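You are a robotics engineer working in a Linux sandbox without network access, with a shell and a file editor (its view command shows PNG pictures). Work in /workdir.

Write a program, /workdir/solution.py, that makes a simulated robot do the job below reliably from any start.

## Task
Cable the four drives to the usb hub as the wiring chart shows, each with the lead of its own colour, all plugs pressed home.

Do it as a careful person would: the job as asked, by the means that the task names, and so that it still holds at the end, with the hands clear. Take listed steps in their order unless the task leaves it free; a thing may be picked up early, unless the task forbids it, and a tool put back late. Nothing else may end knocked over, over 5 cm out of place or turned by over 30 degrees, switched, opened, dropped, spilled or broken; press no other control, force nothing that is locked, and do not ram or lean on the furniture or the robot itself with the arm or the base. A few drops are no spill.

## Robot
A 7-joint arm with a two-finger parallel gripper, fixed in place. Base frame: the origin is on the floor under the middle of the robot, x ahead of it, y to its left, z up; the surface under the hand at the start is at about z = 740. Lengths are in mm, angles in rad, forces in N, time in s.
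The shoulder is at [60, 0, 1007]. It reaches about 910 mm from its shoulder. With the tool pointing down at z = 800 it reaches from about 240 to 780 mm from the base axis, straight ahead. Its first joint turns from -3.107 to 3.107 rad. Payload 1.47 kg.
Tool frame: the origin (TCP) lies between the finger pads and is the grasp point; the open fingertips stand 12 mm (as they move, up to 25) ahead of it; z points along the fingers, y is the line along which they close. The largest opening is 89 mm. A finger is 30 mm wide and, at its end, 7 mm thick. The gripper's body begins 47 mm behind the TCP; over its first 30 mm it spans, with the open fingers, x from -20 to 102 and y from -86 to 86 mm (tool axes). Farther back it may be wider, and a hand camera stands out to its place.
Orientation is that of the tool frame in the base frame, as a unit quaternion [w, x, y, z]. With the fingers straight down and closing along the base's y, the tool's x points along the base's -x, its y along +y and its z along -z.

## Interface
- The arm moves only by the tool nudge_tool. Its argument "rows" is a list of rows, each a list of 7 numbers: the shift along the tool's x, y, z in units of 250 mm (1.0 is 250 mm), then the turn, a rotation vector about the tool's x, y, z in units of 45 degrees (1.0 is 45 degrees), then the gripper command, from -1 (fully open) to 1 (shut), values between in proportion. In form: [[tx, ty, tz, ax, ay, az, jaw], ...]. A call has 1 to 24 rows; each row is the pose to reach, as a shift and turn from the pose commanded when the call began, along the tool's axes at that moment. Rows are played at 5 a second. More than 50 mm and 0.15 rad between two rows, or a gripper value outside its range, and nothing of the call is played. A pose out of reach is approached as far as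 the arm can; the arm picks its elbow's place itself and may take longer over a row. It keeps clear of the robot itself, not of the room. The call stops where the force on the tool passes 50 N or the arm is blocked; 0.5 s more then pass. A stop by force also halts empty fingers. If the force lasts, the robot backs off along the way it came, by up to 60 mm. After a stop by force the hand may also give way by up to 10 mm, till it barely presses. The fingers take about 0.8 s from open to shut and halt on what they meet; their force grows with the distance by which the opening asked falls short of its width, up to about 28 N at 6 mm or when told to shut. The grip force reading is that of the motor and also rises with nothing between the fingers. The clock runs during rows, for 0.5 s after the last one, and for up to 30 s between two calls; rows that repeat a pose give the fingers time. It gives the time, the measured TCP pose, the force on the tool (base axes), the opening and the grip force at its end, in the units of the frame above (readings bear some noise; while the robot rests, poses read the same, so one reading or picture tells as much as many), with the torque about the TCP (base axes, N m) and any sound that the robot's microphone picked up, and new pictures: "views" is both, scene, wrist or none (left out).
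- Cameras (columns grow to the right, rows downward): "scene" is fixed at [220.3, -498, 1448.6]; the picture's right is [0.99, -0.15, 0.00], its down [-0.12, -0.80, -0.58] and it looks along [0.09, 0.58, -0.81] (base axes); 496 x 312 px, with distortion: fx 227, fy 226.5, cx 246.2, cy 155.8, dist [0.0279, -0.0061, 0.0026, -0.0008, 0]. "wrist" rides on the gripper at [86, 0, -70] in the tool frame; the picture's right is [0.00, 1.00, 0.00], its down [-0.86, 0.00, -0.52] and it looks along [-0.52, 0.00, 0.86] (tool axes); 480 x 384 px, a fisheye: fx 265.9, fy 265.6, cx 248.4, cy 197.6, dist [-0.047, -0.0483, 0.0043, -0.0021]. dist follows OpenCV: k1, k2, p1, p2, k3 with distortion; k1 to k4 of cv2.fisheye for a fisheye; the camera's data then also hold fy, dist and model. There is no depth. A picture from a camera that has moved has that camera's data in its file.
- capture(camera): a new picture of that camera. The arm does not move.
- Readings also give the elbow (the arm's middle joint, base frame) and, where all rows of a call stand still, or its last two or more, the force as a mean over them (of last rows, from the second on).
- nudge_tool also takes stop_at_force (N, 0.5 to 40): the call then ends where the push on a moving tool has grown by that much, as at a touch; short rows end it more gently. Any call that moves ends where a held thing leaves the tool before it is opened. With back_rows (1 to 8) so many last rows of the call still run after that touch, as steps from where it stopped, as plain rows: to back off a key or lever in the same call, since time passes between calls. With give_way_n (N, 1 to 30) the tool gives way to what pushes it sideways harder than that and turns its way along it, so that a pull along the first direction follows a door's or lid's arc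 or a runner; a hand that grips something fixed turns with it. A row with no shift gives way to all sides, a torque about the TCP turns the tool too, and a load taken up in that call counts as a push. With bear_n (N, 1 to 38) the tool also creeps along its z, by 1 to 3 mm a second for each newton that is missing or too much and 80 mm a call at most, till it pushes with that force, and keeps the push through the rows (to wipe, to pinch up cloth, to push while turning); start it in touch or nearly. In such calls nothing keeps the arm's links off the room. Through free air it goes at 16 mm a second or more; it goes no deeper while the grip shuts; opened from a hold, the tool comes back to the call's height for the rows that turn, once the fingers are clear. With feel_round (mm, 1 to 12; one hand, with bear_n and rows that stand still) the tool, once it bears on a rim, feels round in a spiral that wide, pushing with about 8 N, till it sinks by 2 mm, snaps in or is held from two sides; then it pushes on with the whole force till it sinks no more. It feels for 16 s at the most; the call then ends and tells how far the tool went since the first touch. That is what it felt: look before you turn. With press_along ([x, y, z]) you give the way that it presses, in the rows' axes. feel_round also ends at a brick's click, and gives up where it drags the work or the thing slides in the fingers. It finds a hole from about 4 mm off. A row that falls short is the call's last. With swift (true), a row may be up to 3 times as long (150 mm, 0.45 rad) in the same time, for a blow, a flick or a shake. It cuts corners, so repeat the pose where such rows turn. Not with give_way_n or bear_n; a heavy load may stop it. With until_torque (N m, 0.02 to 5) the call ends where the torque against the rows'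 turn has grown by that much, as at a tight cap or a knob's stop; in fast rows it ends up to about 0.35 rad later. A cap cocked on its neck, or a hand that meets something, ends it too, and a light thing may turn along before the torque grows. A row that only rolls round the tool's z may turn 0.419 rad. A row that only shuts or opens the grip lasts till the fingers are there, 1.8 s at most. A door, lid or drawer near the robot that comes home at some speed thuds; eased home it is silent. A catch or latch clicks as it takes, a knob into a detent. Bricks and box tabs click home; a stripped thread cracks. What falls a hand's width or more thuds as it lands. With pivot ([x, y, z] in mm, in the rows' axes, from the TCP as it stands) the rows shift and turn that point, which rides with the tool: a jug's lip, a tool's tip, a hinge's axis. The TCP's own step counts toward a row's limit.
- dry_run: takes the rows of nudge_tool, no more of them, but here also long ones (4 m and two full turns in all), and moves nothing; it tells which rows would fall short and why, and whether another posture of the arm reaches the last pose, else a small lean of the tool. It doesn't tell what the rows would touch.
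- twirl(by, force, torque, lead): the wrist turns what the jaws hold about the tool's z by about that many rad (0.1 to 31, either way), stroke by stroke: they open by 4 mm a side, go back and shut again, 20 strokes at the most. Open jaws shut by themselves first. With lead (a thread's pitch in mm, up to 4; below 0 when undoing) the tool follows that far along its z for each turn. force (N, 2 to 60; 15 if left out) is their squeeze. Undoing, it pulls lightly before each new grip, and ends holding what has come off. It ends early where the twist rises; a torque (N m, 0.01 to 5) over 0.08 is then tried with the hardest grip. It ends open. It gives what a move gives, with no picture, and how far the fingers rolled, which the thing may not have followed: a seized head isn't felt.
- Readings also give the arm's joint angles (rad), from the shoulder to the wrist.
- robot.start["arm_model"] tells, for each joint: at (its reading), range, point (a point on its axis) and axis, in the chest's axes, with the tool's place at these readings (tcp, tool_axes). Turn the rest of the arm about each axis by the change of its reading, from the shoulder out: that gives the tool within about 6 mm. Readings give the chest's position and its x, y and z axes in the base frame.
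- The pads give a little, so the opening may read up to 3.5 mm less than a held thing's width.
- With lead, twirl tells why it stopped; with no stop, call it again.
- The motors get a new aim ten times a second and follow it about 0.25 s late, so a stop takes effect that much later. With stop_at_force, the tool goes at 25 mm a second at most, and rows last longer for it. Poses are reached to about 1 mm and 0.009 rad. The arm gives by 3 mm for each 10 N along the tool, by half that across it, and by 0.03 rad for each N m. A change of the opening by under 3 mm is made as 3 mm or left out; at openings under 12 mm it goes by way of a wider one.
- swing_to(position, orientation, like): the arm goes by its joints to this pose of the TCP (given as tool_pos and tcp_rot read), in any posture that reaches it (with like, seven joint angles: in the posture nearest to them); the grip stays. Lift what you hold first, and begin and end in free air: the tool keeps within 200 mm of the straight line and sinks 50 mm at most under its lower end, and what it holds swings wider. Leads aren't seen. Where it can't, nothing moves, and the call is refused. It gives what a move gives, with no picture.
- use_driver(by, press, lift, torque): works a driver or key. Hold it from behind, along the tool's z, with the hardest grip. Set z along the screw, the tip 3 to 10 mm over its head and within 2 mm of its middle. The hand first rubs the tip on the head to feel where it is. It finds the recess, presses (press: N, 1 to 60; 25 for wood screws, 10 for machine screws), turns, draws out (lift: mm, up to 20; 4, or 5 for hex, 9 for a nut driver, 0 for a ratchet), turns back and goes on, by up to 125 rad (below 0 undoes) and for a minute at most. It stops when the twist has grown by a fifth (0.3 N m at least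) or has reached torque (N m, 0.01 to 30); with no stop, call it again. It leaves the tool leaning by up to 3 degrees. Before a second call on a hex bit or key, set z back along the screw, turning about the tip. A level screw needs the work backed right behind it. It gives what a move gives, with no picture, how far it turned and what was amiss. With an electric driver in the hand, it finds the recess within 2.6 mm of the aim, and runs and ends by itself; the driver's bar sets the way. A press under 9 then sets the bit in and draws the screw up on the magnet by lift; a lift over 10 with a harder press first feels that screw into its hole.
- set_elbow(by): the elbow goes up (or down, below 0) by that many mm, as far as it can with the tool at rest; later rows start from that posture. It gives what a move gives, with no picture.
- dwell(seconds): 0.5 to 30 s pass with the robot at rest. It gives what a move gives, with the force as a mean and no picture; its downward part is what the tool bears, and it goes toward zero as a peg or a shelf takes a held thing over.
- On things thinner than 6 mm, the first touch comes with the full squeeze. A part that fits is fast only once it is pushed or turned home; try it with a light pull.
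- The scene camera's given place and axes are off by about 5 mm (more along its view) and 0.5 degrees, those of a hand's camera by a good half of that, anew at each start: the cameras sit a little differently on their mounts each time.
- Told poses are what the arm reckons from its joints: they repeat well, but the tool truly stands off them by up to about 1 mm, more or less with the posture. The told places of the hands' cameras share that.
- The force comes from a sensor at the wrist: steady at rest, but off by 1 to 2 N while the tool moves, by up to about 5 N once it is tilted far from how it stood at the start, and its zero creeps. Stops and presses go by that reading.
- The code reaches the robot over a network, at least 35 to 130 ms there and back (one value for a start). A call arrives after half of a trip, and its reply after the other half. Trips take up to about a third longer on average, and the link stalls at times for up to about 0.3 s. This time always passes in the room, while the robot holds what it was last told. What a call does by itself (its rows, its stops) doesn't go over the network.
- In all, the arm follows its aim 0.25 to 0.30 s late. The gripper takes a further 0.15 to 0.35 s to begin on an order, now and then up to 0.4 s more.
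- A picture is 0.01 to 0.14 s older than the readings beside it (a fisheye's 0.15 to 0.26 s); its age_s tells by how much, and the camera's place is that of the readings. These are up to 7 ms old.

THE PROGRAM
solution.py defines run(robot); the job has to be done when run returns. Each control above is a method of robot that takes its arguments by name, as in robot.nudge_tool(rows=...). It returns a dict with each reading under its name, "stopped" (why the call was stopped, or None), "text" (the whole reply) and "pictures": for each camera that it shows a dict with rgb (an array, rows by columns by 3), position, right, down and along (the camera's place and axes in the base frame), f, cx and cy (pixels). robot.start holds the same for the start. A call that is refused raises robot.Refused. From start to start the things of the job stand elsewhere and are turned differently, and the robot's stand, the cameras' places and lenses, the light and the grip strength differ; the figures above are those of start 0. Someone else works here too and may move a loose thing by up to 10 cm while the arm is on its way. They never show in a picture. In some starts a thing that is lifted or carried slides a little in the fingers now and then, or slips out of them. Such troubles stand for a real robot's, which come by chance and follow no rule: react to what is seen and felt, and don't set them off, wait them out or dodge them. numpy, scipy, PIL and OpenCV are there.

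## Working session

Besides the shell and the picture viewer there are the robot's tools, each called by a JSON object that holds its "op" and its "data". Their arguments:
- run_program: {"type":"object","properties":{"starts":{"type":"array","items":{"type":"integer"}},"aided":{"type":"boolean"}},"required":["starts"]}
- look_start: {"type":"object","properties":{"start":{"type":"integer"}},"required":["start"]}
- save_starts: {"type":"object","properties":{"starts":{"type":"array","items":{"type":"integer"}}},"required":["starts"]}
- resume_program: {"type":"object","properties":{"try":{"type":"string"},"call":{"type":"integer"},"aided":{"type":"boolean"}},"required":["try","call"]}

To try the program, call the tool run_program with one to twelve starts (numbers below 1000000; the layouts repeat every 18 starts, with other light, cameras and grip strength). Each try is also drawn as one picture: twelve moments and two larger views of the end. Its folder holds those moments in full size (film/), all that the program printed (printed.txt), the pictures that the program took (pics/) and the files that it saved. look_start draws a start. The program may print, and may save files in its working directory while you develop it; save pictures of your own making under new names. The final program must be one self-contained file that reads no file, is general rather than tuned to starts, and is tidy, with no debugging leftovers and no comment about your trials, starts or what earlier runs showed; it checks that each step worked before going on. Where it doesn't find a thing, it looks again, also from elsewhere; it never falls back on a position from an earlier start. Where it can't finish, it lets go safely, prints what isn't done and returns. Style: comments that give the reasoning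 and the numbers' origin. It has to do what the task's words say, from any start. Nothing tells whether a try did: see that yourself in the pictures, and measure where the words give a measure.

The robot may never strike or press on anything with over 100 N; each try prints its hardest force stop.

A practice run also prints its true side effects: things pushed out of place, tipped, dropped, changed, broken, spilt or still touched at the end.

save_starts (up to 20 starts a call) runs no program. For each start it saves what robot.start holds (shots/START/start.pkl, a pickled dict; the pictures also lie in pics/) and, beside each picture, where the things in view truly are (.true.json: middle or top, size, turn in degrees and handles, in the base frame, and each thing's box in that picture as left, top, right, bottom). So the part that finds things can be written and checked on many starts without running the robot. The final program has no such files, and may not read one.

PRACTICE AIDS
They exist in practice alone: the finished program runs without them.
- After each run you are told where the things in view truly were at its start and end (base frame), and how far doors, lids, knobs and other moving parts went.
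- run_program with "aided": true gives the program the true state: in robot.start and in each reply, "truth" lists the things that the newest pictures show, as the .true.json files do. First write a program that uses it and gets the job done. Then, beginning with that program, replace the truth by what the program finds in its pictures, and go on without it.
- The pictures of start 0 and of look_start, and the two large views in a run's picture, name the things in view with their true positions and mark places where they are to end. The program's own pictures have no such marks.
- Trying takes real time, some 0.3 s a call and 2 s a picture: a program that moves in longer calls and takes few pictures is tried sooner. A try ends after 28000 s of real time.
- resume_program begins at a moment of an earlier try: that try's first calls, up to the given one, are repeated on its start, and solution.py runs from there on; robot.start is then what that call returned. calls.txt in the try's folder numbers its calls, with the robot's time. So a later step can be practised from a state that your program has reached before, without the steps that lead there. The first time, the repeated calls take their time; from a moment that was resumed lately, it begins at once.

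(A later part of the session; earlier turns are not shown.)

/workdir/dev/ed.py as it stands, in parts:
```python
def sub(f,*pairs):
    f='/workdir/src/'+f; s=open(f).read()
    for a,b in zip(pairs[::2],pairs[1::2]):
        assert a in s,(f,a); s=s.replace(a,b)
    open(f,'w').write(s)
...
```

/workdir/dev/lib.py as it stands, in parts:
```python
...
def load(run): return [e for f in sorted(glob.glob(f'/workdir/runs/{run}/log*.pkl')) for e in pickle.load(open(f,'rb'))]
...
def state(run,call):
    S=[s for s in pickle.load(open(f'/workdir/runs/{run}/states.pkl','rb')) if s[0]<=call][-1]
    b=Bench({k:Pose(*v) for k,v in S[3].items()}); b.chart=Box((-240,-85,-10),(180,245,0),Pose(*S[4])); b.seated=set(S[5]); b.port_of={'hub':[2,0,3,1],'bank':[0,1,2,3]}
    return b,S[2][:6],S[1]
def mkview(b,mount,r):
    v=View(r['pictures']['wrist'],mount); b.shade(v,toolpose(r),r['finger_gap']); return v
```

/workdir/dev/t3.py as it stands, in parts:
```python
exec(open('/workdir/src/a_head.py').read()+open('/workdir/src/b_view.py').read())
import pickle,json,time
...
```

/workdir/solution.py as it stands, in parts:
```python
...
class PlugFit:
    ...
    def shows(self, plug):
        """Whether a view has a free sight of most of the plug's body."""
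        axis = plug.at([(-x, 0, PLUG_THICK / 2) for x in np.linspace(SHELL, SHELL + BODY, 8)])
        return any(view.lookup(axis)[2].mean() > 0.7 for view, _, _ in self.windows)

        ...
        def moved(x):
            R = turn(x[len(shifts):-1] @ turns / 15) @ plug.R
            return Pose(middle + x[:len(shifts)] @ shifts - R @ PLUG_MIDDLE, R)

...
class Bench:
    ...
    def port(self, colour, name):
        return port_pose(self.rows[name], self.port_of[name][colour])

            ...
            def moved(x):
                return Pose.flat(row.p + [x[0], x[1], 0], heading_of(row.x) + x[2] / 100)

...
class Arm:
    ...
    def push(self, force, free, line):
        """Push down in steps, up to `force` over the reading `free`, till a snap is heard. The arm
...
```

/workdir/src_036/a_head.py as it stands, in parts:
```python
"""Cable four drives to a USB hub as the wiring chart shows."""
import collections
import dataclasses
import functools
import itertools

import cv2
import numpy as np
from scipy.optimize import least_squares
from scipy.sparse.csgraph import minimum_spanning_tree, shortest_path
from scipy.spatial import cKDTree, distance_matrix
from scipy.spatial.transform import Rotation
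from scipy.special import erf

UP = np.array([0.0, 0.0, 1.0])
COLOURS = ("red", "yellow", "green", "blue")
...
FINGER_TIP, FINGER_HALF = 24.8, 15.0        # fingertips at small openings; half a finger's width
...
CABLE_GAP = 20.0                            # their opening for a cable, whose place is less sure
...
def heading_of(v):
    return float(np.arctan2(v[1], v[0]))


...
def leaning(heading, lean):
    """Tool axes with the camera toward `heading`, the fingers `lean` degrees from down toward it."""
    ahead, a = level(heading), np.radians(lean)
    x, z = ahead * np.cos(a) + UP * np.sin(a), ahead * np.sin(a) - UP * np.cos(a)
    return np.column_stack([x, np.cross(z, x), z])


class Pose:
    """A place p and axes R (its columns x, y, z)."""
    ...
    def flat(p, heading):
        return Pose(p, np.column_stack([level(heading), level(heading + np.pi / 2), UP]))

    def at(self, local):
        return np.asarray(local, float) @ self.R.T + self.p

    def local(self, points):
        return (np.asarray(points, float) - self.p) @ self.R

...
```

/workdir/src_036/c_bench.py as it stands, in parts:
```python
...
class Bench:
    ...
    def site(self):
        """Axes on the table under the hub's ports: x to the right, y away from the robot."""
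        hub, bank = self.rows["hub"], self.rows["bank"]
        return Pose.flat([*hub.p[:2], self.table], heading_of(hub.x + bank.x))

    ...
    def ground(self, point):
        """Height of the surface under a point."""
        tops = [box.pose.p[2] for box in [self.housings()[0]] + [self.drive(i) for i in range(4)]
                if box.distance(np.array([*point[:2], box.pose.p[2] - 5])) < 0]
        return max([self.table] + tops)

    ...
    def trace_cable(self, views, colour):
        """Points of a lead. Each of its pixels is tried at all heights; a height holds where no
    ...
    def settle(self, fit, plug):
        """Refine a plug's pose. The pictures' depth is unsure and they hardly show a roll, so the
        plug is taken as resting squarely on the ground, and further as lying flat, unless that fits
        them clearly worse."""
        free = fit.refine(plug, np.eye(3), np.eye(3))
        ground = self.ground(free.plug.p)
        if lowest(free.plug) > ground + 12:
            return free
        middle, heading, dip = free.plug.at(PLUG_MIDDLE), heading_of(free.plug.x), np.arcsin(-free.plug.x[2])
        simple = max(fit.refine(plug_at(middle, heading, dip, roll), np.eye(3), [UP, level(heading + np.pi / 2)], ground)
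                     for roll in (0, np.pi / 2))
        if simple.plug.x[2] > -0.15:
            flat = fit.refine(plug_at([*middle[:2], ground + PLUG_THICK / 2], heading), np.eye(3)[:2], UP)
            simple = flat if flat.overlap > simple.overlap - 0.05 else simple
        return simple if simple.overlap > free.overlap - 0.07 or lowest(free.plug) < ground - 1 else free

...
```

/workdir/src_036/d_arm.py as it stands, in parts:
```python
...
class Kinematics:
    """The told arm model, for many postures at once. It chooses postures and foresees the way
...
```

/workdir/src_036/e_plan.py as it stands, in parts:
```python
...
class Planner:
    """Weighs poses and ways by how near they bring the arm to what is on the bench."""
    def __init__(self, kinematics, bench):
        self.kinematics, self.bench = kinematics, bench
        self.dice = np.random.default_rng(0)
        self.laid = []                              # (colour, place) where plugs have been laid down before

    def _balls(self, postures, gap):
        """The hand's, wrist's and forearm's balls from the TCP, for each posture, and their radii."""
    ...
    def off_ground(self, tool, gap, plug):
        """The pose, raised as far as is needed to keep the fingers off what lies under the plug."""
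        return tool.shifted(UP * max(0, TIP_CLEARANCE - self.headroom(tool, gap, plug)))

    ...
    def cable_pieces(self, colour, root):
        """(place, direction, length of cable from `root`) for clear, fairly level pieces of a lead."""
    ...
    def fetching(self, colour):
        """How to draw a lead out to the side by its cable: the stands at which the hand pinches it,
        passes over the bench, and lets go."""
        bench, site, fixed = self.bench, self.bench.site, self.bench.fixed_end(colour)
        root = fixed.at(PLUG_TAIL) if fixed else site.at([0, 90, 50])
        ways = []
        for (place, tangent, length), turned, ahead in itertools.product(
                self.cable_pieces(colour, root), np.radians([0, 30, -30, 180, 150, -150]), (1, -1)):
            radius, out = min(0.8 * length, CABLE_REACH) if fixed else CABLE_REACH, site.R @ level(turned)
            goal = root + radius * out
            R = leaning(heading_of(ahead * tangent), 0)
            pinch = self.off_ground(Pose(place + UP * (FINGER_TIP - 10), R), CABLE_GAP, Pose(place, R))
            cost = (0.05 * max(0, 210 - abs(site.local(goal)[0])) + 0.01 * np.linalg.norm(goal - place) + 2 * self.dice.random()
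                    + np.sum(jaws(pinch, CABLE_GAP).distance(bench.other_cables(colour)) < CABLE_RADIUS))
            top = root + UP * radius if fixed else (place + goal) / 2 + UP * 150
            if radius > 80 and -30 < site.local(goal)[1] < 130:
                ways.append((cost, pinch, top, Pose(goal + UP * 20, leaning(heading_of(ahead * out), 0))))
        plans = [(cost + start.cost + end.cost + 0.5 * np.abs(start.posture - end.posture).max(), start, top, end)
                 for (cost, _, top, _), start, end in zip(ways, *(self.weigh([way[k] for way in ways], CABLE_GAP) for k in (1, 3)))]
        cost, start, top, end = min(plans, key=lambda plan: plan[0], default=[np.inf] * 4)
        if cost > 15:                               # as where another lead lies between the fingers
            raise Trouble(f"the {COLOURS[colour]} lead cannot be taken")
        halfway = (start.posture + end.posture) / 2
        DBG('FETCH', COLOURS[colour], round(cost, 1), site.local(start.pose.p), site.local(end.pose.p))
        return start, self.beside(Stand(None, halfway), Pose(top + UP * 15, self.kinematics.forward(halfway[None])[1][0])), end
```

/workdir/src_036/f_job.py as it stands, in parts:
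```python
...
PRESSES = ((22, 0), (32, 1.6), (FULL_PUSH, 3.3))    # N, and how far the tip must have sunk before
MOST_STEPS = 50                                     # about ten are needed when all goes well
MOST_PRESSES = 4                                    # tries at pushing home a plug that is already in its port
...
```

```bash
cd /workdir && export OMP_NUM_THREADS=1 && cat dev/ed.py && python3 - <<'E'
exec(open('dev/ed.py').read())
sub('c_bench.py', '''        plug is taken as resting squarely on the ground, and further as lying flat, unless that fits
        them clearly worse."""''','''        plug is taken as resting squarely on its face or its edge, and on its face as lying flat,
        unless that fits them clearly worse."""''',
 'simple = flat if flat.overlap > simple.overlap - 0.05 else simple','simple = flat if flat.overlap > simple.overlap - 0.05 * abs(simple.plug.z[2]) else simple')
sub('e_plan.py', '''        for (place, tangent, length), turned, ahead in itertools.product(
                self.cable_pieces(colour, root), np.radians([0, 30, -30, 180, 150, -150]), (1, -1)):''',
'''        for (place, tangent, length), turned, ahead, lean in itertools.product(
                self.cable_pieces(colour, root), np.radians([0, 30, -30, 180, 150, -150]), (1, -1), (0, 25, -25)):''',
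'''            R = leaning(heading_of(ahead * tangent), 0)
            pinch = self.off_ground(Pose(place + UP * (FINGER_TIP - 10), R), CABLE_GAP, Pose(place, R))
            cost = (0.05 * max(0, 210 - abs(site.local(goal)[0])) + 0.01 * np.linalg.norm(goal - place) + 2 * self.dice.random()
''','''            R = leaning(heading_of(ahead * tangent), lean)      # close to the robot it can only be reached leaning
            pinch = self.off_ground(Pose(place - R[:, 2] * (FINGER_TIP - 10), R), CABLE_GAP, Pose(place, R))
            cost = (0.05 * max(0, 210 - abs(site.local(goal)[0])) + 0.01 * np.linalg.norm(goal - place) + 0.08 * abs(lean)
                    + 2 * self.dice.random() + 2 * sum(np.linalg.norm(place - before) < 25 for before in self.pinched)
''',
'''            if radius > 80 and -30 < site.local(goal)[1] < 130:
''','''            if radius > 80 and -30 < site.local(goal)[1] < 130 and (not lean or place[2] > bench.ground(place) + 15):
''',
'''        halfway = (start.posture + end.posture) / 2
''','''        self.pinched.append(start.pose.at([0, 0, FINGER_TIP - 10]))
        halfway = (start.posture + end.posture) / 2
''',
'''where plugs have been laid down before
''','''where plugs have been laid down before
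        self.pinched = []                           # and places where cables have been pinched
''')
sub('f_job.py','MOST_STEPS = 50 ','MOST_STEPS = 70 ')
E
cat > dev/t40.py <<'E'
exec(open('/workdir/dev/lib.py').read())
VERB=True
run_='036_start212'
L=load(run_); S=pickle.load(open(f'/workdir/runs/{run_}/states.pkl','rb'))
start=pickle.load(open(f'/workdir/runs/{run_}/start.pkl','rb'))
K=Kinematics(start)
for call in (2061,2513,2532,2556,2580,2600,2623,2649):
    s=[s for s in S if s[0]<=call][-1]
    b,mount,k=state(run_,s[0]); b.port_of=s[6]
    V=[mkview(b,mount,r) for _,r in L[k-6:k]]
    b.cables=[b.trace_cable(V,c) for c in range(4)]
    P=Planner(K,b); t=time.time()
    try: r=P.fetching(2); print(call, r[0].pose.z, r[0].posture, r[1].posture, r[2].posture, round(time.time()-t,1))
    except Trouble as e: print(call,e)
E
python3 dev/t40.py
```

```text
def sub(f,*pairs):
    f='/workdir/src/'+f; s=open(f).read()
    for a,b in zip(pairs[::2],pairs[1::2]):
        assert a in s,(f,a); s=s.replace(a,b)
    open(f,'w').write(s)
def between(f,a,b,new):
    f='/workdir/src/'+f; s=open(f).read(); i=s.index(a); j=s.index(b,i) if b else len(s); open(f,'w').write(s[:i]+new+s[j:])
FETCH green 0.7 [-232.8   98.9   29.5] [-215.   90.   70.]
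2061 [ 0. -0. -1.] [ 0.5  0.3 -0.   2.3 -0.   0.5  1.9] [ 0.5 -0.1  0.   2.2 -0.   1.   2. ] [ 0.5  0.1  0.   2.4 -0.   0.6  2. ] 0.1
FETCH green 11.7 [-13.2 -65.   62.8] [153.3  49.  102. ]
2513 [-0.4  0.2 -0.9] [ 0.1 -0.2 -0.3  2.7  0.1  1.  -2.9] [-0.2 -0.4 -0.1  2.5  0.   1.3 -1.1] [-0.4 -0.1  0.   2.5 -0.   0.7  0.6] 0.1
2532 the green lead cannot be taken
FETCH green 9.5 [  2.8 -48.6  80.9] [145.3  -3.3 102. ]
2556 [-0.3  0.3 -0.9] [-0.2 -0.2 -0.   2.7  0.3  1.   0.4] [-0.3 -0.4 -0.   2.5  0.1  1.2 -0.8] [-0.5 -0.2  0.   2.7 -0.   0.7 -2.1] 0.1
FETCH green 11.0 [-13.7 -66.7  61.4] [154.5  49.5 102. ]
2580 [-0.4  0.2 -0.9] [ 0.1 -0.2 -0.3  2.7  0.2  1.  -2.8] [-0.2 -0.4 -0.1  2.5  0.   1.3 -1.1] [-0.4 -0.1  0.   2.5 -0.   0.7  0.6] 0.2
FETCH green 10.8 [ -1.3 -52.4  75.9] [149.5  -3.3 102. ]
2600 [-0.3  0.3 -0.9] [-0.2 -0.2 -0.   2.7  0.2  1.   0.3] [-0.3 -0.4 -0.   2.5  0.1  1.2 -0.8] [-0.5 -0.2  0.   2.7 -0.   0.7 -2.1] 0.2
FETCH green 10.7 [ -4.5 -55.5  71.2] [153.5  -3.3 102. ]
2623 [-0.3  0.3 -0.9] [-0.1 -0.2 -0.   2.7  0.2  1.   0.3] [-0.3 -0.4  0.   2.5  0.1  1.2 -0.8] [-0.5 -0.2  0.   2.7 -0.   0.7 -2.1] 0.1
2649 the green lead cannot be taken
```

```bash
cd /workdir && python3 - <<'E'
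exec(open('dev/ed.py').read())
sub('a_head.py','"""Cable four drives to a USB hub as the wiring chart shows."""','''"""Cable four drives to a USB hub as the wiring chart shows.

The hand camera finds the hub and the drives, is calibrated on their ports, and reads the chart. From
then on the program surveys the bench from all round, does one step, and surveys again, so that it
follows whatever has slipped, come out or been moved. A step is one of these:

- Plug in. A plug is taken by its neck with the fingers leaning toward its tip, so that one grip
  serves both to lift it off the table and to press it down into its port. It is felt into the
  port's mouth, and pushed till it has snapped in and withstands a harder push.
- Lay a plug down elsewhere, where there is no such grip on it as it lies.
- Draw a lead out by its cable, where its plug is hidden or cannot be taken at all.
- Press home once more a plug that may stand short.

A lead's first plug is brought to its port so that the other end comes to lie beside the hub.
"""''')
E
dev/build.sh final; python3 -m pyflakes solution.py 2>&1 | head; python3 - <<'E'
import ast,collections,re
src=open('/workdir/solution.py').read(); t=ast.parse(src)
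# unused locals
for f in ast.walk(t):
    if isinstance(f,ast.FunctionDef):
        st={n.id for n in ast.walk(f) if isinstance(n,ast.Name) and isinstance(n.ctx,ast.Store)}|{a.arg for a in f.args.args}
        ld={n.id for n in ast.walk(f) if isinstance(n,ast.Name) and isinstance(n.ctx,ast.Load)}
        u=st-ld-{'_','self'}
        if u: print(f.name,u)
w=collections.Counter(re.findall(r'[A-Za-z_]\w*',re.sub(r'#.*','',src)))
names={n.name for n in ast.walk(t) if isinstance(n,(ast.FunctionDef,ast.ClassDef))}|{n.id for s in t.body if isinstance(s,ast.Assign) for n in ast.walk(s) if isinstance(n,ast.Name) and isinstance(n.ctx,ast.Store)}|{a.asname or a.name for s in t.body if isinstance(s,(ast.Import,ast.ImportFrom)) for a in s.names}
print([n for n in names if w[n]<2])
sa={n.attr for n in ast.walk(t) if isinstance(n,ast.Attribute) and isinstance(n.ctx,ast.Store)}; la={n.attr for n in ast.walk(t) if isinstance(n,ast.Attribute) and isinstance(n.ctx,ast.Load)}
print(sa-la); print(max(map(len,src.splitlines())), sum(len(l)>130 for l in src.splitlines()))
E
grep -nE "open\(|pickle|truth|trial|start [0-9]|earlier" solution.py
```

```text
2043 solution.py
python3.13: No module named pyflakes
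['run', '__matmul__']
set()
137 10
```

```bash
cd /workdir && cp -r src src_037 && cp solution.py final_037.py
```

```text
(no output)
```

{"op": "run_program", "data": {"starts": [300,301,302,303,304,305,306,307,308,309,310,311]}}

```text
start 300: the program ran to its end; ended at 1273 s after 711 calls; force stops 0; side effects: none; picture: runs/037_start300/film.png
truly, at the start (base frame, mm): red usb lead middle [451.0, 347.0, 743.0]; red usb plug middle [335.0, 244.0, 744.0], turned -44.0 degrees; red usb plug middle [549.0, 468.0, 744.0], turned -44.0 degrees; yellow usb lead middle [228.0, 570.0, 743.0]; yellow usb plug middle [133.0, 447.0, 744.0], turned -42.0 degrees; yellow usb plug middle [341.0, 676.0, 744.0], turned -42.0 degrees; green usb lead middle [255.0, 535.0, 743.0]; green usb plug middle [157.0, 414.0, 744.0], turned -44.0 degrees; green usb plug middle [371.0, 638.0, 744.0], turned -44.0 degrees; blue usb lead middle [520.0, 322.0, 743.0]; blue usb plug middle [417.0, 207.0, 744.0], turned -37.0 degrees; blue usb plug middle [604.0, 454.0, 744.0], turned -37.0 degrees; brown card box left front ear middle [549.0, 87.0, 741.0], turned to -0.0 degrees (shut 90.0, open 0.0); brown card box left side middle [618.0, 156.0, 741.0], turned to 0.0 degrees (shut 90.0, open 0.0); brown card box inner wall middle [599.0, -30.0, 741.0], turned to 0.0 degrees (shut 90.0, open 0.0); brown card box wall top middle [616.0, -13.0, 741.0], turned to -0.0 degrees (shut 90.0, open 0.0)
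truly, at the end (base frame, mm): red usb lead middle [328.0, 406.0, 841.0]; red usb plug middle [325.0, 488.0, 843.0], turned -133.0 degrees; red usb plug middle [304.0, 348.0, 801.0], turned 47.0 degrees; yellow usb lead middle [303.0, 477.0, 862.0]; yellow usb plug middle [244.0, 407.0, 801.0], turned -134.0 degrees; yellow usb plug middle [355.0, 459.0, 843.0], turned -135.0 degrees; green usb lead middle [380.0, 350.0, 893.0]; green usb plug middle [385.0, 429.0, 843.0], turned -134.0 degrees; green usb plug middle [333.0, 319.0, 801.0], turned 46.0 degrees; blue usb lead middle [361.0, 393.0, 848.0]; blue usb plug middle [415.0, 400.0, 843.0], turned 46.0 degrees; blue usb plug middle [273.0, 378.0, 801.0], turned 47.0 degrees; usb hub middle [291.0, 366.0, 764.0], turned -44.0 degrees; drive bank middle [392.0, 467.0, 785.0], turned -45.0 degrees
truly, parts that move: brown card box left front ear turns from 90 (shut) to 0 (open) degrees: -0 at the start, -0 to -0 on the way, -0 at the end; brown card box left side turns from 90 (shut) to 0 (open) degrees: 0 at the start, 0 to 0 on the way, 0 at the end; brown card box inner wall turns from 90 (shut) to 0 (open) degrees: 0 at the start, 0 to 0 on the way, 0 at the end; brown card box wall top turns from 90 (shut) to 0 (open) degrees: -0 at the start, -0 to -0 on the way, -0 at the end; brown card box left back ear turns from 90 (shut) to 0 (open) degrees: 0 at the start, 0 to 0 on the way, 0 at the end; brown card box left lid wing turns from 90 (shut) to 0 (open) degrees: 0 at the start, 0 to 0 on the way, 0 at the end; brown card box front wall turns from 90 (shut) to 0 (open) degrees: -0 at the start, -0 to -0 on the way, -0 at the end
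All eight plugs are home.

start 301: the program ran to its end; ended at 1553 s after 839 calls; force stops 0; side effects: none; picture: runs/037_start301/film.png
truly, at the start (base frame, mm): red usb lead middle [433.0, -103.0, 743.0]; red usb plug middle [278.0, -90.0, 744.0], turned -90.0 degrees; red usb plug middle [588.0, -91.0, 744.0], turned -90.0 degrees; yellow usb lead middle [456.0, 275.0, 743.0]; yellow usb plug middle [303.0, 302.0, 744.0], turned -105.0 degrees; yellow usb plug middle [602.0, 223.0, 744.0], turned -105.0 degrees; green usb lead middle [469.0, 218.0, 743.0]; green usb plug middle [315.0, 242.0, 744.0], turned -103.0 degrees; green usb plug middle [617.0, 170.0, 744.0], turned -103.0 degrees; blue usb lead middle [440.0, -166.0, 743.0]; blue usb plug middle [286.0, -149.0, 744.0], turned -92.0 degrees; blue usb plug middle [596.0, -158.0, 744.0], turned -92.0 degrees; usb hub middle [376.0, 55.0, 764.0], turned -93.0 degrees; drive bank middle [515.0, 41.0, 785.0], turned -99.0 degrees
truly, at the end (base frame, mm): red usb lead middle [414.0, 90.0, 889.0]; red usb plug middle [494.0, 109.0, 843.0], turned 172.0 degrees; red usb plug middle [375.0, 32.0, 801.0], turned -179.0 degrees; yellow usb lead middle [438.0, 75.0, 846.0]; yellow usb plug middle [488.0, 67.0, 844.0], turned 172.0 degrees; yellow usb plug middle [375.0, 116.0, 801.0], turned 178.0 degrees; green usb lead middle [457.0, -28.0, 869.0]; green usb plug middle [480.0, 25.0, 843.0], turned 170.0 degrees; green usb plug middle [375.0, -11.0, 802.0], turned 180.0 degrees; blue usb lead middle [427.0, 58.0, 894.0]; blue usb plug middle [473.0, -16.0, 844.0], turned -8.0 degrees; blue usb plug middle [375.0, 74.0, 801.0], turned 178.0 degrees; usb hub middle [379.0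, 53.0, 764.0], turned -90.0 degrees; door lever middle [89.0, 572.0, 1021.0], turned to -0.0 degrees (shut 0.0, open 40.0); drive bank middle [515.0, 41.0, 785.0], turned -99.0 degrees
truly, parts that move: brown card box left back ear turns from 90 (shut) to 0 (open) degrees: 0 at the start, 0 to 0 on the way, 0 at the end; brown card box left side turns from 90 (shut) to 0 (open) degrees: 0 at the start, 0 to 0 on the way, 0 at the end; brown card box left front ear turns from 90 (shut) to 0 (open) degrees: -0 at the start, -0 to -0 on the way, -0 at the end; door lever turns from 0 (shut) to 40 (open) degrees: -0 at the start, -0 to -0 on the way, -0 at the end; brown card box left lid wing turns from 90 (shut) to 0 (open) degrees: 0 at the start, 0 to 0 on the way, 0 at the end
Trying again: a move ended early (stopped in row 3: the held thing left the tool; the commanded pose is now the measured one).
Trying again: the fingers are 3 mm apart, not 6 mm as on a plug.
All eight plugs are home.

start 302: the program ran to its end; ended at 1627 s after 944 calls; force stops 1, the hardest at 51 N; side effects: none; picture: runs/037_start302/film.png
truly, at the start (base frame, mm): red usb lead middle [481.0, -131.0, 743.0]; red usb plug middle [326.0, -119.0, 744.0], turned -90.0 degrees; red usb plug middle [636.0, -118.0, 744.0], turned -90.0 degrees; yellow usb lead middle [489.0, 184.0, 743.0]; yellow usb plug middle [334.0, 178.0, 744.0], turned -92.0 degrees; yellow usb plug middle [643.0, 165.0, 744.0], turned -92.0 degrees; green usb lead middle [467.0, 121.0, 743.0]; green usb plug middle [311.0, 113.0, 744.0], turned -92.0 degrees; green usb plug middle [621.0, 103.0, 744.0], turned -92.0 degrees; blue usb lead middle [458.0, -213.0, 743.0]; blue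 usb plug middle [303.0, -226.0, 744.0], turned -81.0 degrees; blue usb plug middle [609.0, -176.0, 744.0], turned -81.0 degrees; drive bank middle [505.0, -1.0, 785.0], turned -85.0 degrees; usb hub middle [358.0, -5.0, 764.0], turned -91.0 degrees; power pack middle [520.0, -300.0, 753.0], turned 4.0 degrees; wiring chart middle [795.0, 58.0, 873.0], turned -85.0 degrees
truly, at the end (base frame, mm): red usb lead middle [426.0, -5.0, 853.0]; red usb plug middle [467.0, 59.0, 843.0], turned -175.0 degrees; red usb plug middle [354.0, -25.0, 802.0], turned -2.0 degrees; yellow usb lead middle [438.0, 74.0, 848.0]; yellow usb plug middle [355.0, 58.0, 801.0], turned 179.0 degrees; yellow usb plug middle [472.0, 18.0, 843.0], turned -175.0 degrees; green usb lead middle [412.0, -80.0, 889.0]; green usb plug middle [475.0, -25.0, 843.0], turned -174.0 degrees; green usb plug middle [353.0, -67.0, 802.0], turned -1.0 degrees; blue usb lead middle [432.0, -1.0, 847.0]; blue usb plug middle [478.0, -66.0, 843.0], turned 6.0 degrees; blue usb plug middle [353.0, 16.0, 802.0], turned -1.0 degrees; drive bank middle [505.0, -1.0, 785.0], turned -85.0 degrees; usb hub middle [358.0, -5.0, 764.0], turned -91.0 degrees; wiring chart middle [795.0, 58.0, 873.0], turned -85.0 degrees
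truly, parts that move: brown card box left side turns from 90 (shut) to 0 (open) degrees: 0 at the start, 0 to 0 on the way, 0 at the end; brown card box left front ear turns from 90 (shut) to 0 (open) degrees: -0 at the start, -0 to -0 on the way, -0 at the end; door lever turns from 0 (shut) to 40 (open) degrees: -0 at the start, -0 to -0 on the way, -0 at the end; brown card box left back ear turns from 90 (shut) to 0 (open) degrees: 0 at the start, 0 to 0 on the way, 0 at the end; brown card box wall top turns from 90 (shut) to 0 (open) degrees: -0 at the start, -0 to -0 on the way, -0 at the end; brown card box left lid wing turns from 90 (shut) to 0 (open) degrees: 0 at the start, 0 to 0 on the way, 0 at the end; brown card box front wall turns from 90 (shut) to 0 (open) degrees: -0 at the start, -0 to -0 on the way, -0 at the end; brown card box inner wall turns from 90 (shut) to 0 (open) degrees: 0 at the start, 0 to 0 on the way, 0 at the end
All eight plugs are home.

start 303: the program ran to its end; ended at 1247 s after 708 calls; force stops 0; side effects: none; picture: runs/037_start303/film.png
truly, at the start (base frame, mm): red usb lead middle [361.0, 362.0, 743.0]; red usb plug middle [242.0, 262.0, 744.0], turned -45.0 degrees; red usb plug middle [462.0, 480.0, 744.0], turned -45.0 degrees; yellow usb lead middle [97.0, 610.0, 743.0]; yellow usb plug middle [17.0, 476.0, 744.0], turned -35.0 degrees; yellow usb plug middle [196.0, 729.0, 744.0], turned -35.0 degrees; green usb lead middle [152.0, 565.0, 743.0]; green usb plug middle [51.0, 446.0, 744.0], turned -45.0 degrees; green usb plug middle [270.0, 666.0, 744.0], turned -45.0 degrees; blue usb lead middle [386.0, 332.0, 743.0]; blue usb plug middle [270.0, 229.0, 744.0], turned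 -44.0 degrees; blue usb plug middle [484.0, 453.0, 744.0], turned -44.0 degrees; drive bank middle [292.0, 490.0, 785.0], turned -47.0 degrees; usb hub middle [197.0, 396.0, 764.0], turned -41.0 degrees; wiring chart middle [484.0, 678.0, 873.0], turned -51.0 degrees; power pack middle [509.0, 297.0, 753.0], turned 49.0 degrees
truly, at the end (base frame, mm): red usb lead middle [236.0, 439.0, 862.0]; red usb plug middle [226.0, 515.0, 843.0], turned -136.0 degrees; red usb plug middle [210.0, 379.0, 801.0], turned 49.0 degrees; yellow usb lead middle [197.0, 506.0, 864.0]; yellow usb plug middle [147.0, 435.0, 801.0], turned -130.0 degrees; yellow usb plug middle [254.0, 485.0, 843.0], turned -137.0 degrees; green usb lead middle [292.0, 401.0, 883.0]; green usb plug middle [283.0, 453.0, 843.0], turned -137.0 degrees; green usb plug middle [242.0, 352.0, 801.0], turned -133.0 degrees; blue usb lead middle [259.0, 453.0, 865.0]; blue usb plug middle [311.0, 423.0, 843.0], turned 42.0 degrees; blue usb plug middle [179.0, 407.0, 801.0], turned 50.0 degrees; usb hub middle [197.0, 396.0, 764.0], turned -41.0 degrees; drive bank middle [292.0, 490.0, 785.0], turned -47.0 degrees
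truly, parts that move: brown card box left front ear turns from 90 (shut) to 0 (open) degrees: -0 at the start, -0 to -0 on the way, -0 at the end; brown card box left side turns from 90 (shut) to 0 (open) degrees: 0 at the start, 0 to 0 on the way, 0 at the end; brown card box left back ear turns from 90 (shut) to 0 (open) degrees: 0 at the start, 0 to 0 on the way, 0 at the end; brown card box left lid wing turns from 90 (shut) to 0 (open) degrees: 0 at the start, 0 to 0 on the way, 0 at the end; brown card box wall top turns from 90 (shut) to 0 (open) degrees: -0 at the start, -0 to -0 on the way, -0 at the end
Trying again: the fingers are 3 mm apart, not 6 mm as on a plug.
A view was left out: a pose is out of reach.
All eight plugs are home.

start 304: the program ran to its end; ended at 1428 s after 789 calls; force stops 0; side effects: none; picture: runs/037_start304/film.png
truly, at the start (base frame, mm): red usb lead middle [470.0, 31.0, 743.0]; red usb plug middle [315.0, 21.0, 744.0], turned -82.0 degrees; yellow usb lead middle [453.0, 349.0, 743.0]; yellow usb plug middle [299.0, 327.0, 744.0], turned -89.0 degrees; yellow usb plug middle [607.0, 341.0, 744.0], turned -94.0 degrees; green usb lead middle [441.0, 351.0, 744.0]; green usb plug middle [289.0, 370.0, 744.0], turned -98.0 degrees; green usb plug middle [585.0, 296.0, 744.0], turned -104.0 degrees; blue usb lead middle [444.0, -55.0, 743.0]; blue usb plug middle [289.0, -43.0, 744.0], turned -90.0 degrees; blue usb plug middle [599.0, -42.0, 744.0], turned -90.0 degrees; usb hub middle [374.0, 157.0, 764.0], turned -92.0 degrees; drive bank middle [509.0, 152.0, 785.0], turned -97.0 degrees
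truly, at the end (base frame, mm): red usb lead middle [430.0, 156.0, 855.0]; red usb plug middle [485.0, 219.0, 843.0], turned 172.0 degrees; red usb plug middle [369.0, 136.0, 801.0], turned -1.0 degrees; yellow usb lead middle [436.0, 173.0, 856.0]; yellow usb plug middle [480.0, 177.0, 843.0], turned 173.0 degrees; yellow usb plug middle [372.0, 220.0, 801.0], turned 177.0 degrees; green usb lead middle [446.0, 89.0, 865.0]; green usb plug middle [475.0, 135.0, 843.0], turned 174.0 degrees; green usb plug middle [368.0, 94.0, 801.0], turned 177.0 degrees; blue usb lead middle [443.0, 166.0, 852.0]; blue usb plug middle [471.0, 94.0, 843.0], turned -7.0 degrees; blue usb plug middle [370.0, 178.0, 801.0], turned 177.0 degrees; usb hub middle [374.0, 157.0, 764.0], turned -92.0 degrees; drive bank middle [509.0, 152.0, 785.0], turned -97.0 degrees
truly, parts that move: brown card box left side turns from 90 (shut) to 0 (open) degrees: 0 at the start, 0 to 0 on the way, 0 at the end; brown card box left front ear turns from 90 (shut) to 0 (open) degrees: -0 at the start, -0 to -0 on the way, -0 at the end; brown card box left back ear turns from 90 (shut) to 0 (open) degrees: 0 at the start, 0 to 0 on the way, 0 at the end; brown card box left lid wing turns from 90 (shut) to 0 (open) degrees: 0 at the start, 0 to 0 on the way, 0 at the end; brown card box inner wall turns from 90 (shut) to 0 (open) degrees: 0 at the start, 0 to 0 on the way, 0 at the end
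Trying again: the fingers are 4 mm apart, not 6 mm as on a plug.
A view was left out: a pose is out of reach.
All eight plugs are home.

start 305: the program ran to its end; ended at 1464 s after 844 calls; force stops 0; side effects: none; picture: runs/037_start305/film.png
truly, at the start (base frame, mm): red usb lead middle [472.0, 355.0, 743.0]; red usb plug middle [353.0, 253.0, 744.0], turned -45.0 degrees; red usb plug middle [572.0, 473.0, 744.0], turned -45.0 degrees; yellow usb lead middle [268.0, 621.0, 743.0]; yellow usb plug middle [159.0, 509.0, 744.0], turned -49.0 degrees; yellow usb plug middle [393.0, 713.0, 744.0], turned -49.0 degrees; green usb lead middle [278.0, 538.0, 743.0]; green usb plug middle [190.0, 410.0, 744.0], turned -39.0 degrees; green usb plug middle [386.0, 650.0, 744.0], turned -39.0 degrees; blue usb lead middle [525.0, 316.0, 743.0]; blue usb plug middle [399.0, 225.0, 744.0], turned -50.0 degrees; blue usb plug middle [635.0, 426.0, 744.0], turned -50.0 degrees; usb hub middle [328.0, 400.0, 764.0], turned -44.0 degrees; brown card box left front ear middle [584.0, 122.0, 741.0], turned to -0.0 degrees (shut 90.0, open 0.0); brown card box left side middle [653.0, 191.0, 741.0], turned to 0.0 degrees (shut 90.0, open 0.0); power pack middle [650.0, 297.0, 753.0], turned 49.0 degrees
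truly, at the end (base frame, mm): red usb lead middle [370.0, 435.0, 871.0]; red usb plug middle [356.0, 523.0, 843.0], turned -134.0 degrees; red usb plug middle [340.0, 383.0, 801.0], turned 45.0 degrees; yellow usb lead middle [335.0, 515.0, 869.0]; yellow usb plug middle [280.0, 442.0, 802.0], turned -134.0 degrees; yellow usb plug middle [386.0, 494.0, 844.0], turned -135.0 degrees; green usb lead middle [398.0, 408.0, 860.0]; green usb plug middle [371.0, 354.0, 801.0], turned 48.0 degrees; green usb plug middle [415.0, 464.0, 843.0], turned -134.0 degrees; blue usb lead middle [394.0, 425.0, 848.0]; blue usb plug middle [445.0, 434.0, 843.0], turned 45.0 degrees; blue usb plug middle [309.0, 411.0, 802.0], turned 46.0 degrees; drive bank middle [423.0, 501.0, 785.0], turned -45.0 degrees; usb hub middle [328.0, 400.0, 764.0], turned -44.0 degrees; wiring chart middle [642.0, 670.0, 873.0], turned -48.0 degrees; power pack middle [650.0, 297.0, 753.0], turned 49.0 degrees
truly, parts that move: brown card box left front ear turns from 90 (shut) to 0 (open) degrees: -0 at the start, -0 to -0 on the way, -0 at the end; brown card box left side turns from 90 (shut) to 0 (open) degrees: 0 at the start, 0 to 0 on the way, 0 at the end; door lever turns from 0 (shut) to 40 (open) degrees: -0 at the start, -0 to -0 on the way, -0 at the end; brown card box left back ear turns from 90 (shut) to 0 (open) degrees: 0 at the start, 0 to 0 on the way, 0 at the end; brown card box left lid wing turns from 90 (shut) to 0 (open) degrees: 0 at the start, 0 to 0 on the way, 0 at the end; brown card box inner wall turns from 90 (shut) to 0 (open) degrees: 0 at the start, 0 to 0 on the way, 0 at the end; brown card box wall top turns from 90 (shut) to 0 (open) degrees: -0 at the start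, -0 to -0 on the way, -0 at the end; brown card box front wall turns from 90 (shut) to 0 (open) degrees: -0 at the start, -0 to -0 on the way, -0 at the end
All eight plugs are home.

start 306: the program ran to its end; ended at 1280 s after 757 calls; force stops 0; side effects: none; picture: runs/037_start306/film.png
truly, at the start (base frame, mm): red usb lead middle [381.0, -289.0, 743.0]; red usb plug middle [270.0, -180.0, 744.0], turned -130.0 degrees; red usb plug middle [509.0, -378.0, 744.0], turned -130.0 degrees; yellow usb lead middle [614.0, -19.0, 743.0]; yellow usb plug middle [524.0, 108.0, 744.0], turned -149.0 degrees; yellow usb plug middle [682.0, -159.0, 744.0], turned -149.0 degrees; green usb lead middle [555.0, -93.0, 743.0]; green usb plug middle [447.0, 18.0, 744.0], turned -141.0 degrees; green usb plug middle [644.0, -221.0, 744.0], turned -141.0 degrees; blue usb lead middle [322.0, -333.0, 743.0]; blue usb plug middle [206.0, -229.0, 744.0], turned -127.0 degrees; blue usb plug middle [453.0, -416.0, 744.0], turned -127.0 degrees; usb hub middle [405.0, -122.0, 764.0], turned -135.0 degrees; drive bank middle [480.0, -233.0, 785.0], turned -139.0 degrees
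truly, at the end (base frame, mm): red usb lead middle [426.0, -180.0, 867.0]; red usb plug middle [506.0, -167.0, 843.0], turned 133.0 degrees; red usb plug middle [388.0, -134.0, 801.0], turned -45.0 degrees; yellow usb lead middle [508.0, -134.0, 868.0]; yellow usb plug middle [448.0, -76.0, 801.0], turned 136.0 degrees; yellow usb plug middle [475.0, -195.0, 844.0], turned 132.0 degrees; green usb lead middle [418.0, -164.0, 875.0]; green usb plug middle [443.0, -223.0, 843.0], turned -50.0 degrees; green usb plug middle [358.0, -164.0, 801.0], turned 136.0 degrees; blue usb lead middle [440.0, -172.0, 840.0]; blue usb plug middle [411.0, -251.0, 843.0], turned -48.0 degrees; blue usb plug middle [417.0, -104.0, 801.0], turned -45.0 degrees; drive bank middle [480.0, -233.0, 785.0], turned -139.0 degrees; usb hub middle [405.0, -122.0, 764.0], turned -135.0 degrees; wiring chart middle [688.0, -421.0, 873.0], turned -130.0 degrees; power pack middle [297.0, -438.0, 753.0], turned -41.0 degrees
truly, parts that move: brown card box left front ear turns from 90 (shut) to 0 (open) degrees: -0 at the start, -0 to -0 on the way, -0 at the end; door lever turns from 0 (shut) to 40 (open) degrees: -0 at the start, -0 to -0 on the way, -0 at the end; brown card box left side turns from 90 (shut) to 0 (open) degrees: 0 at the start, 0 to 0 on the way, 0 at the end; brown card box left back ear turns from 90 (shut) to 0 (open) degrees: 0 at the start, 0 to 0 on the way, 0 at the end; brown card box left lid wing turns from 90 (shut) to 0 (open) degrees: 0 at the start, 0 to 0 on the way, 0 at the end; brown card box wall top turns from 90 (shut) to 0 (open) degrees: -0 at the start, -0 to -0 on the way, -0 at the end; brown card box inner wall turns from 90 (shut) to 0 (open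) degrees: 0 at the start, 0 to 0 on the way, 0 at the end
All eight plugs are home.

start 307: the program ran to its end; ended at 2 s after 4 calls; force stops 0; side effects: none; picture: runs/037_start307/film.png
truly, at the start (base frame, mm): red usb lead middle [414.0, 427.0, 743.0]; red usb plug middle [297.0, 325.0, 744.0], turned -44.0 degrees; red usb plug middle [513.0, 546.0, 744.0], turned -44.0 degrees; yellow usb lead middle [169.0, 659.0, 743.0]; yellow usb plug middle [62.0, 546.0, 744.0], turned -48.0 degrees; yellow usb plug middle [293.0, 752.0, 744.0], turned -48.0 degrees; green usb lead middle [234.0, 591.0, 743.0]; green usb plug middle [162.0, 458.0, 744.0], turned -33.0 degrees; green usb plug middle [331.0, 717.0, 744.0], turned -33.0 degrees; blue usb lead middle [487.0, 380.0, 743.0]; blue usb plug middle [362.0, 288.0, 744.0], turned -49.0 degrees; blue usb plug middle [596.0, 491.0, 744.0], turned -49.0 degrees; usb hub middle [268.0, 484.0, 764.0], turned -47.0 degrees; drive bank middle [370.0, 575.0, 785.0], turned -45.0 degrees
truly, at the end (base frame, mm): red usb lead middle [414.0, 427.0, 743.0]; red usb plug middle [297.0, 325.0, 744.0], turned -44.0 degrees; red usb plug middle [513.0, 546.0, 744.0], turned -44.0 degrees; yellow usb lead middle [169.0, 659.0, 743.0]; yellow usb plug middle [62.0, 546.0, 744.0], turned -48.0 degrees; yellow usb plug middle [293.0, 752.0, 744.0], turned -48.0 degrees; green usb lead middle [234.0, 591.0, 743.0]; green usb plug middle [162.0, 458.0, 744.0], turned -33.0 degrees; green usb plug middle [331.0, 717.0, 744.0], turned -33.0 degrees; blue usb lead middle [487.0, 380.0, 743.0]; blue usb plug middle [362.0, 288.0, 744.0], turned -49.0 degrees; blue usb plug middle [596.0,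 491.0, 744.0], turned -49.0 degrees; usb hub middle [268.0, 484.0, 764.0], turned -47.0 degrees; drive bank middle [370.0, 575.0, 785.0], turned -45.0 degrees
Looking again: the drives were not seen.
Looking again: the drives were not seen.
Looking again: the drives were not seen.
Looking again: the drives were not seen.
Not done: the hub, the drives and the chart were not found, so nothing was plugged in.

start 308: the program ran to its end; ended at 1286 s after 739 calls; force stops 0; side effects: none; picture: runs/037_start308/film.png
truly, at the start (base frame, mm): red usb lead middle [344.0, 356.0, 743.0]; red usb plug middle [222.0, 259.0, 744.0], turned -47.0 degrees; red usb plug middle [448.0, 471.0, 744.0], turned -47.0 degrees; yellow usb lead middle [70.0, 617.0, 743.0]; yellow usb plug middle [-17.0, 488.0, 744.0], turned -38.0 degrees; yellow usb plug middle [176.0, 731.0, 744.0], turned -38.0 degrees; green usb lead middle [171.0, 561.0, 743.0]; green usb plug middle [68.0, 445.0, 744.0], turned -46.0 degrees; green usb plug middle [292.0, 659.0, 744.0], turned -46.0 degrees; blue usb lead middle [384.0, 304.0, 743.0]; blue usb plug middle [281.0, 188.0, 744.0], turned -37.0 degrees; blue usb plug middle [468.0, 435.0, 744.0], turned -37.0 degrees; usb hub middle [194.0, 397.0, 764.0], turned -43.0 degrees; drive bank middle [291.0, 504.0, 785.0], turned -45.0 degrees
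truly, at the end (base frame, mm): red usb lead middle [236.0, 439.0, 865.0]; red usb plug middle [224.0, 526.0, 843.0], turned -134.0 degrees; red usb plug middle [206.0, 380.0, 801.0], turned 49.0 degrees; yellow usb lead middle [192.0, 510.0, 867.0]; yellow usb plug middle [145.0, 437.0, 801.0], turned -131.0 degrees; yellow usb plug middle [254.0, 495.0, 843.0], turned -135.0 degrees; green usb lead middle [236.0, 426.0, 868.0]; green usb plug middle [284.0, 466.0, 843.0], turned 45.0 degrees; green usb plug middle [237.0, 351.0, 801.0], turned -132.0 degrees; blue usb lead middle [262.0, 429.0, 842.0]; blue usb plug middle [313.0, 436.0, 843.0], turned 46.0 degrees; blue usb plug middle [175.0, 408.0, 801.0], turned 47.0 degrees; drive bank middle [291.0, 504.0, 785.0], turned -45.0 degrees; usb hub middle [194.0, 397.0, 764.0], turned -43.0 degrees; wiring chart middle [460.0, 689.0, 873.0], turned -46.0 degrees; power pack middle [509.0, 297.0, 753.0], turned 49.0 degrees
truly, parts that move: brown card box left front ear turns from 90 (shut) to 0 (open) degrees: -0 at the start, -0 to -0 on the way, -0 at the end; brown card box left side turns from 90 (shut) to 0 (open) degrees: 0 at the start, 0 to 0 on the way, 0 at the end; brown card box left back ear turns from 90 (shut) to 0 (open) degrees: 0 at the start, 0 to 0 on the way, 0 at the end; brown card box left lid wing turns from 90 (shut) to 0 (open) degrees: 0 at the start, 0 to 0 on the way, 0 at the end; brown card box wall top turns from 90 (shut) to 0 (open) degrees: -0 at the start, -0 to -0 on the way, -0 at the end; brown card box front wall turns from 90 (shut) to 0 (open) degrees: -0 at the start, -0 to -0 on the way, -0 at the end; brown card box inner wall turns from 90 (shut) to 0 (open) degrees: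 0 at the start, 0 to 0 on the way, 0 at the end
Trying again: the hand met something.
All eight plugs are home.

start 309: the program ran to its end; ended at 1187 s after 658 calls; force stops 0; side effects: none; picture: runs/037_start309/film.png
truly, at the start (base frame, mm): red usb lead middle [529.0, 327.0, 743.0]; red usb plug middle [410.0, 226.0, 744.0], turned -45.0 degrees; red usb plug middle [629.0, 446.0, 744.0], turned -45.0 degrees; yellow usb lead middle [270.0, 560.0, 743.0]; yellow usb plug middle [175.0, 436.0, 744.0], turned -42.0 degrees; yellow usb plug middle [383.0, 666.0, 744.0], turned -42.0 degrees; green usb lead middle [308.0, 531.0, 743.0]; green usb plug middle [206.0, 413.0, 744.0], turned -46.0 degrees; green usb plug middle [428.0, 630.0, 744.0], turned -46.0 degrees; blue usb lead middle [578.0, 272.0, 743.0]; blue usb plug middle [445.0, 193.0, 744.0], turned -55.0 degrees; blue usb plug middle [698.0, 371.0, 744.0], turned -55.0 degrees; usb hub middle [355.0, 372.0, 764.0], turned -51.0 degrees; drive bank middle [460.0, 462.0, 785.0], turned -49.0 degrees
truly, at the end (base frame, mm): red usb lead middle [390.0, 409.0, 893.0]; red usb plug middle [395.0, 488.0, 843.0], turned -140.0 degrees; red usb plug middle [365.0, 353.0, 801.0], turned 40.0 degrees; yellow usb lead middle [364.0, 478.0, 874.0]; yellow usb plug middle [312.0, 418.0, 801.0], turned -139.0 degrees; yellow usb plug middle [422.0, 457.0, 843.0], turned -139.0 degrees; green usb lead middle [440.0, 371.0, 894.0]; green usb plug middle [450.0, 425.0, 843.0], turned -139.0 degrees; green usb plug middle [392.0, 320.0, 801.0], turned -142.0 degrees; blue usb lead middle [425.0, 393.0, 851.0]; blue usb plug middle [477.0, 393.0, 843.0], turned 41.0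 degrees; blue usb plug middle [338.0, 386.0, 801.0], turned 39.0 degrees; usb hub middle [355.0, 372.0, 764.0], turned -51.0 degrees; drive bank middle [460.0, 462.0, 785.0], turned -49.0 degrees
truly, parts that move: brown card box left front ear turns from 90 (shut) to 0 (open) degrees: -0 at the start, -0 to -0 on the way, -0 at the end; brown card box left side turns from 90 (shut) to 0 (open) degrees: 0 at the start, 0 to 0 on the way, 0 at the end; brown card box left back ear turns from 90 (shut) to 0 (open) degrees: 0 at the start, 0 to 0 on the way, 0 at the end; brown card box left lid wing turns from 90 (shut) to 0 (open) degrees: 0 at the start, 0 to 0 on the way, 0 at the end; brown card box inner wall turns from 90 (shut) to 0 (open) degrees: 0 at the start, 0 to 0 on the way, 0 at the end; brown card box wall top turns from 90 (shut) to 0 (open) degrees: -0 at the start, -0 to -0 on the way, -0 at the end
All eight plugs are home.

start 310: the program ran to its end; ended at 3499 s after 2068 calls; force stops 0; side effects: none; picture: runs/037_start310/film.png
truly, at the start (base frame, mm): red usb lead middle [438.0, -68.0, 743.0]; red usb plug middle [284.0, -46.0, 744.0], turned -94.0 degrees; red usb plug middle [594.0, -66.0, 744.0], turned -94.0 degrees; yellow usb lead middle [452.0, 276.0, 743.0]; yellow usb plug middle [302.0, 235.0, 744.0], turned -79.0 degrees; yellow usb plug middle [607.0, 292.0, 744.0], turned -79.0 degrees; green usb lead middle [430.0, 204.0, 743.0]; green usb plug middle [275.0, 198.0, 744.0], turned -92.0 degrees; green usb plug middle [585.0, 185.0, 744.0], turned -92.0 degrees; blue usb lead middle [510.0, -156.0, 743.0]; blue usb plug middle [357.0, -129.0, 744.0], turned -95.0 degrees; blue usb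 plug middle [665.0, -157.0, 744.0], turned -95.0 degrees; door lever middle [89.0, 572.0, 1021.0], turned to -0.0 degrees (shut 0.0, open 40.0); usb hub middle [375.0, 60.0, 764.0], turned -94.0 degrees; drive bank middle [510.0, 65.0, 785.0], turned -88.0 degrees
truly, at the end (base frame, mm): red usb lead middle [430.0, 70.0, 843.0]; red usb plug middle [476.0, 127.0, 843.0], turned -176.0 degrees; red usb plug middle [370.0, 39.0, 801.0], turned -2.0 degrees; yellow usb lead middle [421.0, 149.0, 853.0]; yellow usb plug middle [376.0, 123.0, 801.0], turned -3.0 degrees; yellow usb plug middle [479.0, 86.0, 844.0], turned -178.0 degrees; green usb lead middle [449.0, 31.0, 863.0]; green usb plug middle [368.0, -3.0, 801.0], turned 177.0 degrees; green usb plug middle [479.0, 44.0, 843.0], turned -178.0 degrees; blue usb lead middle [439.0, 25.0, 843.0]; blue usb plug middle [481.0, 1.0, 843.0], turned 4.0 degrees; blue usb plug middle [373.0, 81.0, 801.0], turned -3.0 degrees; drive bank middle [510.0, 65.0, 785.0], turned -88.0 degrees; usb hub middle [375.0, 60.0, 764.0], turned -94.0 degrees; wiring chart middle [757.0, 97.0, 873.0], turned -89.0 degrees
truly, parts that move: door lever turns from 0 (shut) to 40 (open) degrees: -0 at the start, -0 to -0 on the way, -0 at the end; brown card box left side turns from 90 (shut) to 0 (open) degrees: 0 at the start, 0 to 0 on the way, 0 at the end; brown card box left front ear turns from 90 (shut) to 0 (open) degrees: -0 at the start, -0 to -0 on the way, -0 at the end; brown card box left back ear turns from 90 (shut) to 0 (open) degrees: 0 at the start, 0 to 0 on the way, 0 at the end; brown card box left lid wing turns from 90 (shut) to 0 (open) degrees: 0 at the start, 0 to 0 on the way, 0 at the end; brown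 card box wall top turns from 90 (shut) to 0 (open) degrees: -0 at the start, -0 to -0 on the way, -0 at the end; brown card box inner wall turns from 90 (shut) to 0 (open) degrees: 0 at the start, 0 to 0 on the way, 0 at the end; brown card box front wall turns from 90 (shut) to 0 (open) degrees: -0 at the start, -0 to -0 on the way, -0 at the end
Trying again: a move ended early (stopped in row 5: the held thing left the tool; the commanded pose is now the measured one).
Trying again: the fingers are 3 mm apart, not 6 mm as on a plug.
Trying again: the green plug did not go in.
Trying again: the green plug slipped: the fingers are 3 mm apart.
Trying again: the green plug did not go in.
Trying again: a move ended early (stopped in row 4: the held thing left the tool; the commanded pose is now the measured one).
A view was left out: a pose is out of reach.
Trying again: the green plug slipped: the fingers are 4 mm apart.
Trying again: the green cable was missed.
A view was left out: a pose is out of reach.
Trying again: the hand met something.
The lead was not put back: no free way was found for the arm.
Trying again: the plug has tipped over in the fingers.
All eight plugs are home.

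start 311: the program ran to its end; ended at 1285 s after 761 calls; force stops 0; side effects: none; picture: runs/037_start311/film.png
truly, at the start (base frame, mm): red usb lead middle [400.0, 281.0, 743.0]; red usb plug middle [279.0, 182.0, 744.0], turned -46.0 degrees; red usb plug middle [503.0, 397.0, 744.0], turned -46.0 degrees; yellow usb lead middle [158.0, 519.0, 743.0]; yellow usb plug middle [61.0, 397.0, 744.0], turned -43.0 degrees; yellow usb plug middle [272.0, 624.0, 744.0], turned -43.0 degrees; green usb lead middle [217.0, 469.0, 743.0]; green usb plug middle [123.0, 345.0, 744.0], turned -42.0 degrees; green usb plug middle [329.0, 577.0, 744.0], turned -42.0 degrees; blue usb lead middle [491.0, 257.0, 743.0]; blue usb plug middle [352.0, 186.0, 744.0], turned -58.0 degrees; blue usb plug middle [616.0, 349.0, 744.0], turned -58.0 degrees; usb hub middle [265.0, 341.0, 764.0], turned -49.0 degrees; drive bank middle [369.0, 439.0, 785.0], turned -44.0 degrees
truly, at the end (base frame, mm): red usb lead middle [301.0, 368.0, 876.0]; red usb plug middle [301.0, 460.0, 843.0], turned -133.0 degrees; yellow usb lead middle [275.0, 447.0, 848.0]; yellow usb plug middle [221.0, 386.0, 801.0], turned -137.0 degrees; yellow usb plug middle [332.0, 431.0, 843.0], turned -135.0 degrees; green usb lead middle [298.0, 348.0, 873.0]; green usb plug middle [304.0, 291.0, 801.0], turned 41.0 degrees; green usb plug middle [362.0, 402.0, 843.0], turned 46.0 degrees; blue usb lead middle [335.0, 364.0, 855.0]; blue usb plug middle [393.0, 373.0, 843.0], turned 48.0 degrees; drive bank middle [369.0, 439.0, 785.0], turned -44.0 degrees; usb hub middle [265.0, 341.0, 764.0], turned -49.0 degrees; wiring chart middle [572.0, 599.0, 873.0], turned -45.0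 degrees
truly, parts that move: brown card box left front ear turns from 90 (shut) to 0 (open) degrees: -0 at the start, -0 to -0 on the way, -0 at the end; brown card box left back ear turns from 90 (shut) to 0 (open) degrees: 0 at the start, 0 to 0 on the way, 0 at the end; brown card box left side turns from 90 (shut) to 0 (open) degrees: 0 at the start, 0 to 0 on the way, 0 at the end; brown card box left lid wing turns from 90 (shut) to 0 (open) degrees: 0 at the start, 0 to 0 on the way, 0 at the end; brown card box front wall turns from 90 (shut) to 0 (open) degrees: -0 at the start, -0 to -0 on the way, -0 at the end; brown card box wall top turns from 90 (shut) to 0 (open) degrees: -0 at the start, -0 to -0 on the way, -0 at the end; brown card box inner wall turns from 90 (shut) to 0 (open) degrees: 0 at the start, 0 to 0 on the way, 0 at the end
All eight plugs are home.
```

```bash
cd /workdir && ls runs/037_start307 runs/037_start307/pics; ls shots | wc -l; ls shots | tr '\n' ' '; python3 -c "
import cv2,glob,numpy as np
f=sorted(glob.glob('runs/037_start307/pics/*scene.png')); w=sorted(glob.glob('runs/037_start307/pics/*wrist.png'))
a=cv2.resize(cv2.imread(f[0]),None,fx=2.5,fy=2.5,interpolation=cv2.INTER_CUBIC)
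if w:
    b=cv2.imread(w[0]); b=cv2.copyMakeBorder(b,0,a.shape[0]-b.shape[0],0,0,cv2.BORDER_CONSTANT); a=np.hstack([a,b])
cv2.imwrite('v/m.png',a)"
```

```text
runs/037_start307:
calls.txt
film
film.png
pics
printed.txt
solution.py

runs/037_start307/pics:
000_scene.json
000_scene.png
000_wrist.json
000_wrist.png
001_scene.json
001_scene.png
002_scene.json
002_scene.png
003_scene.json
003_scene.png
004_scene.json
004_scene.png
18
0 1 10 11 12 13 14 15 16 17 2 3 4 5 6 7 8 9 
```

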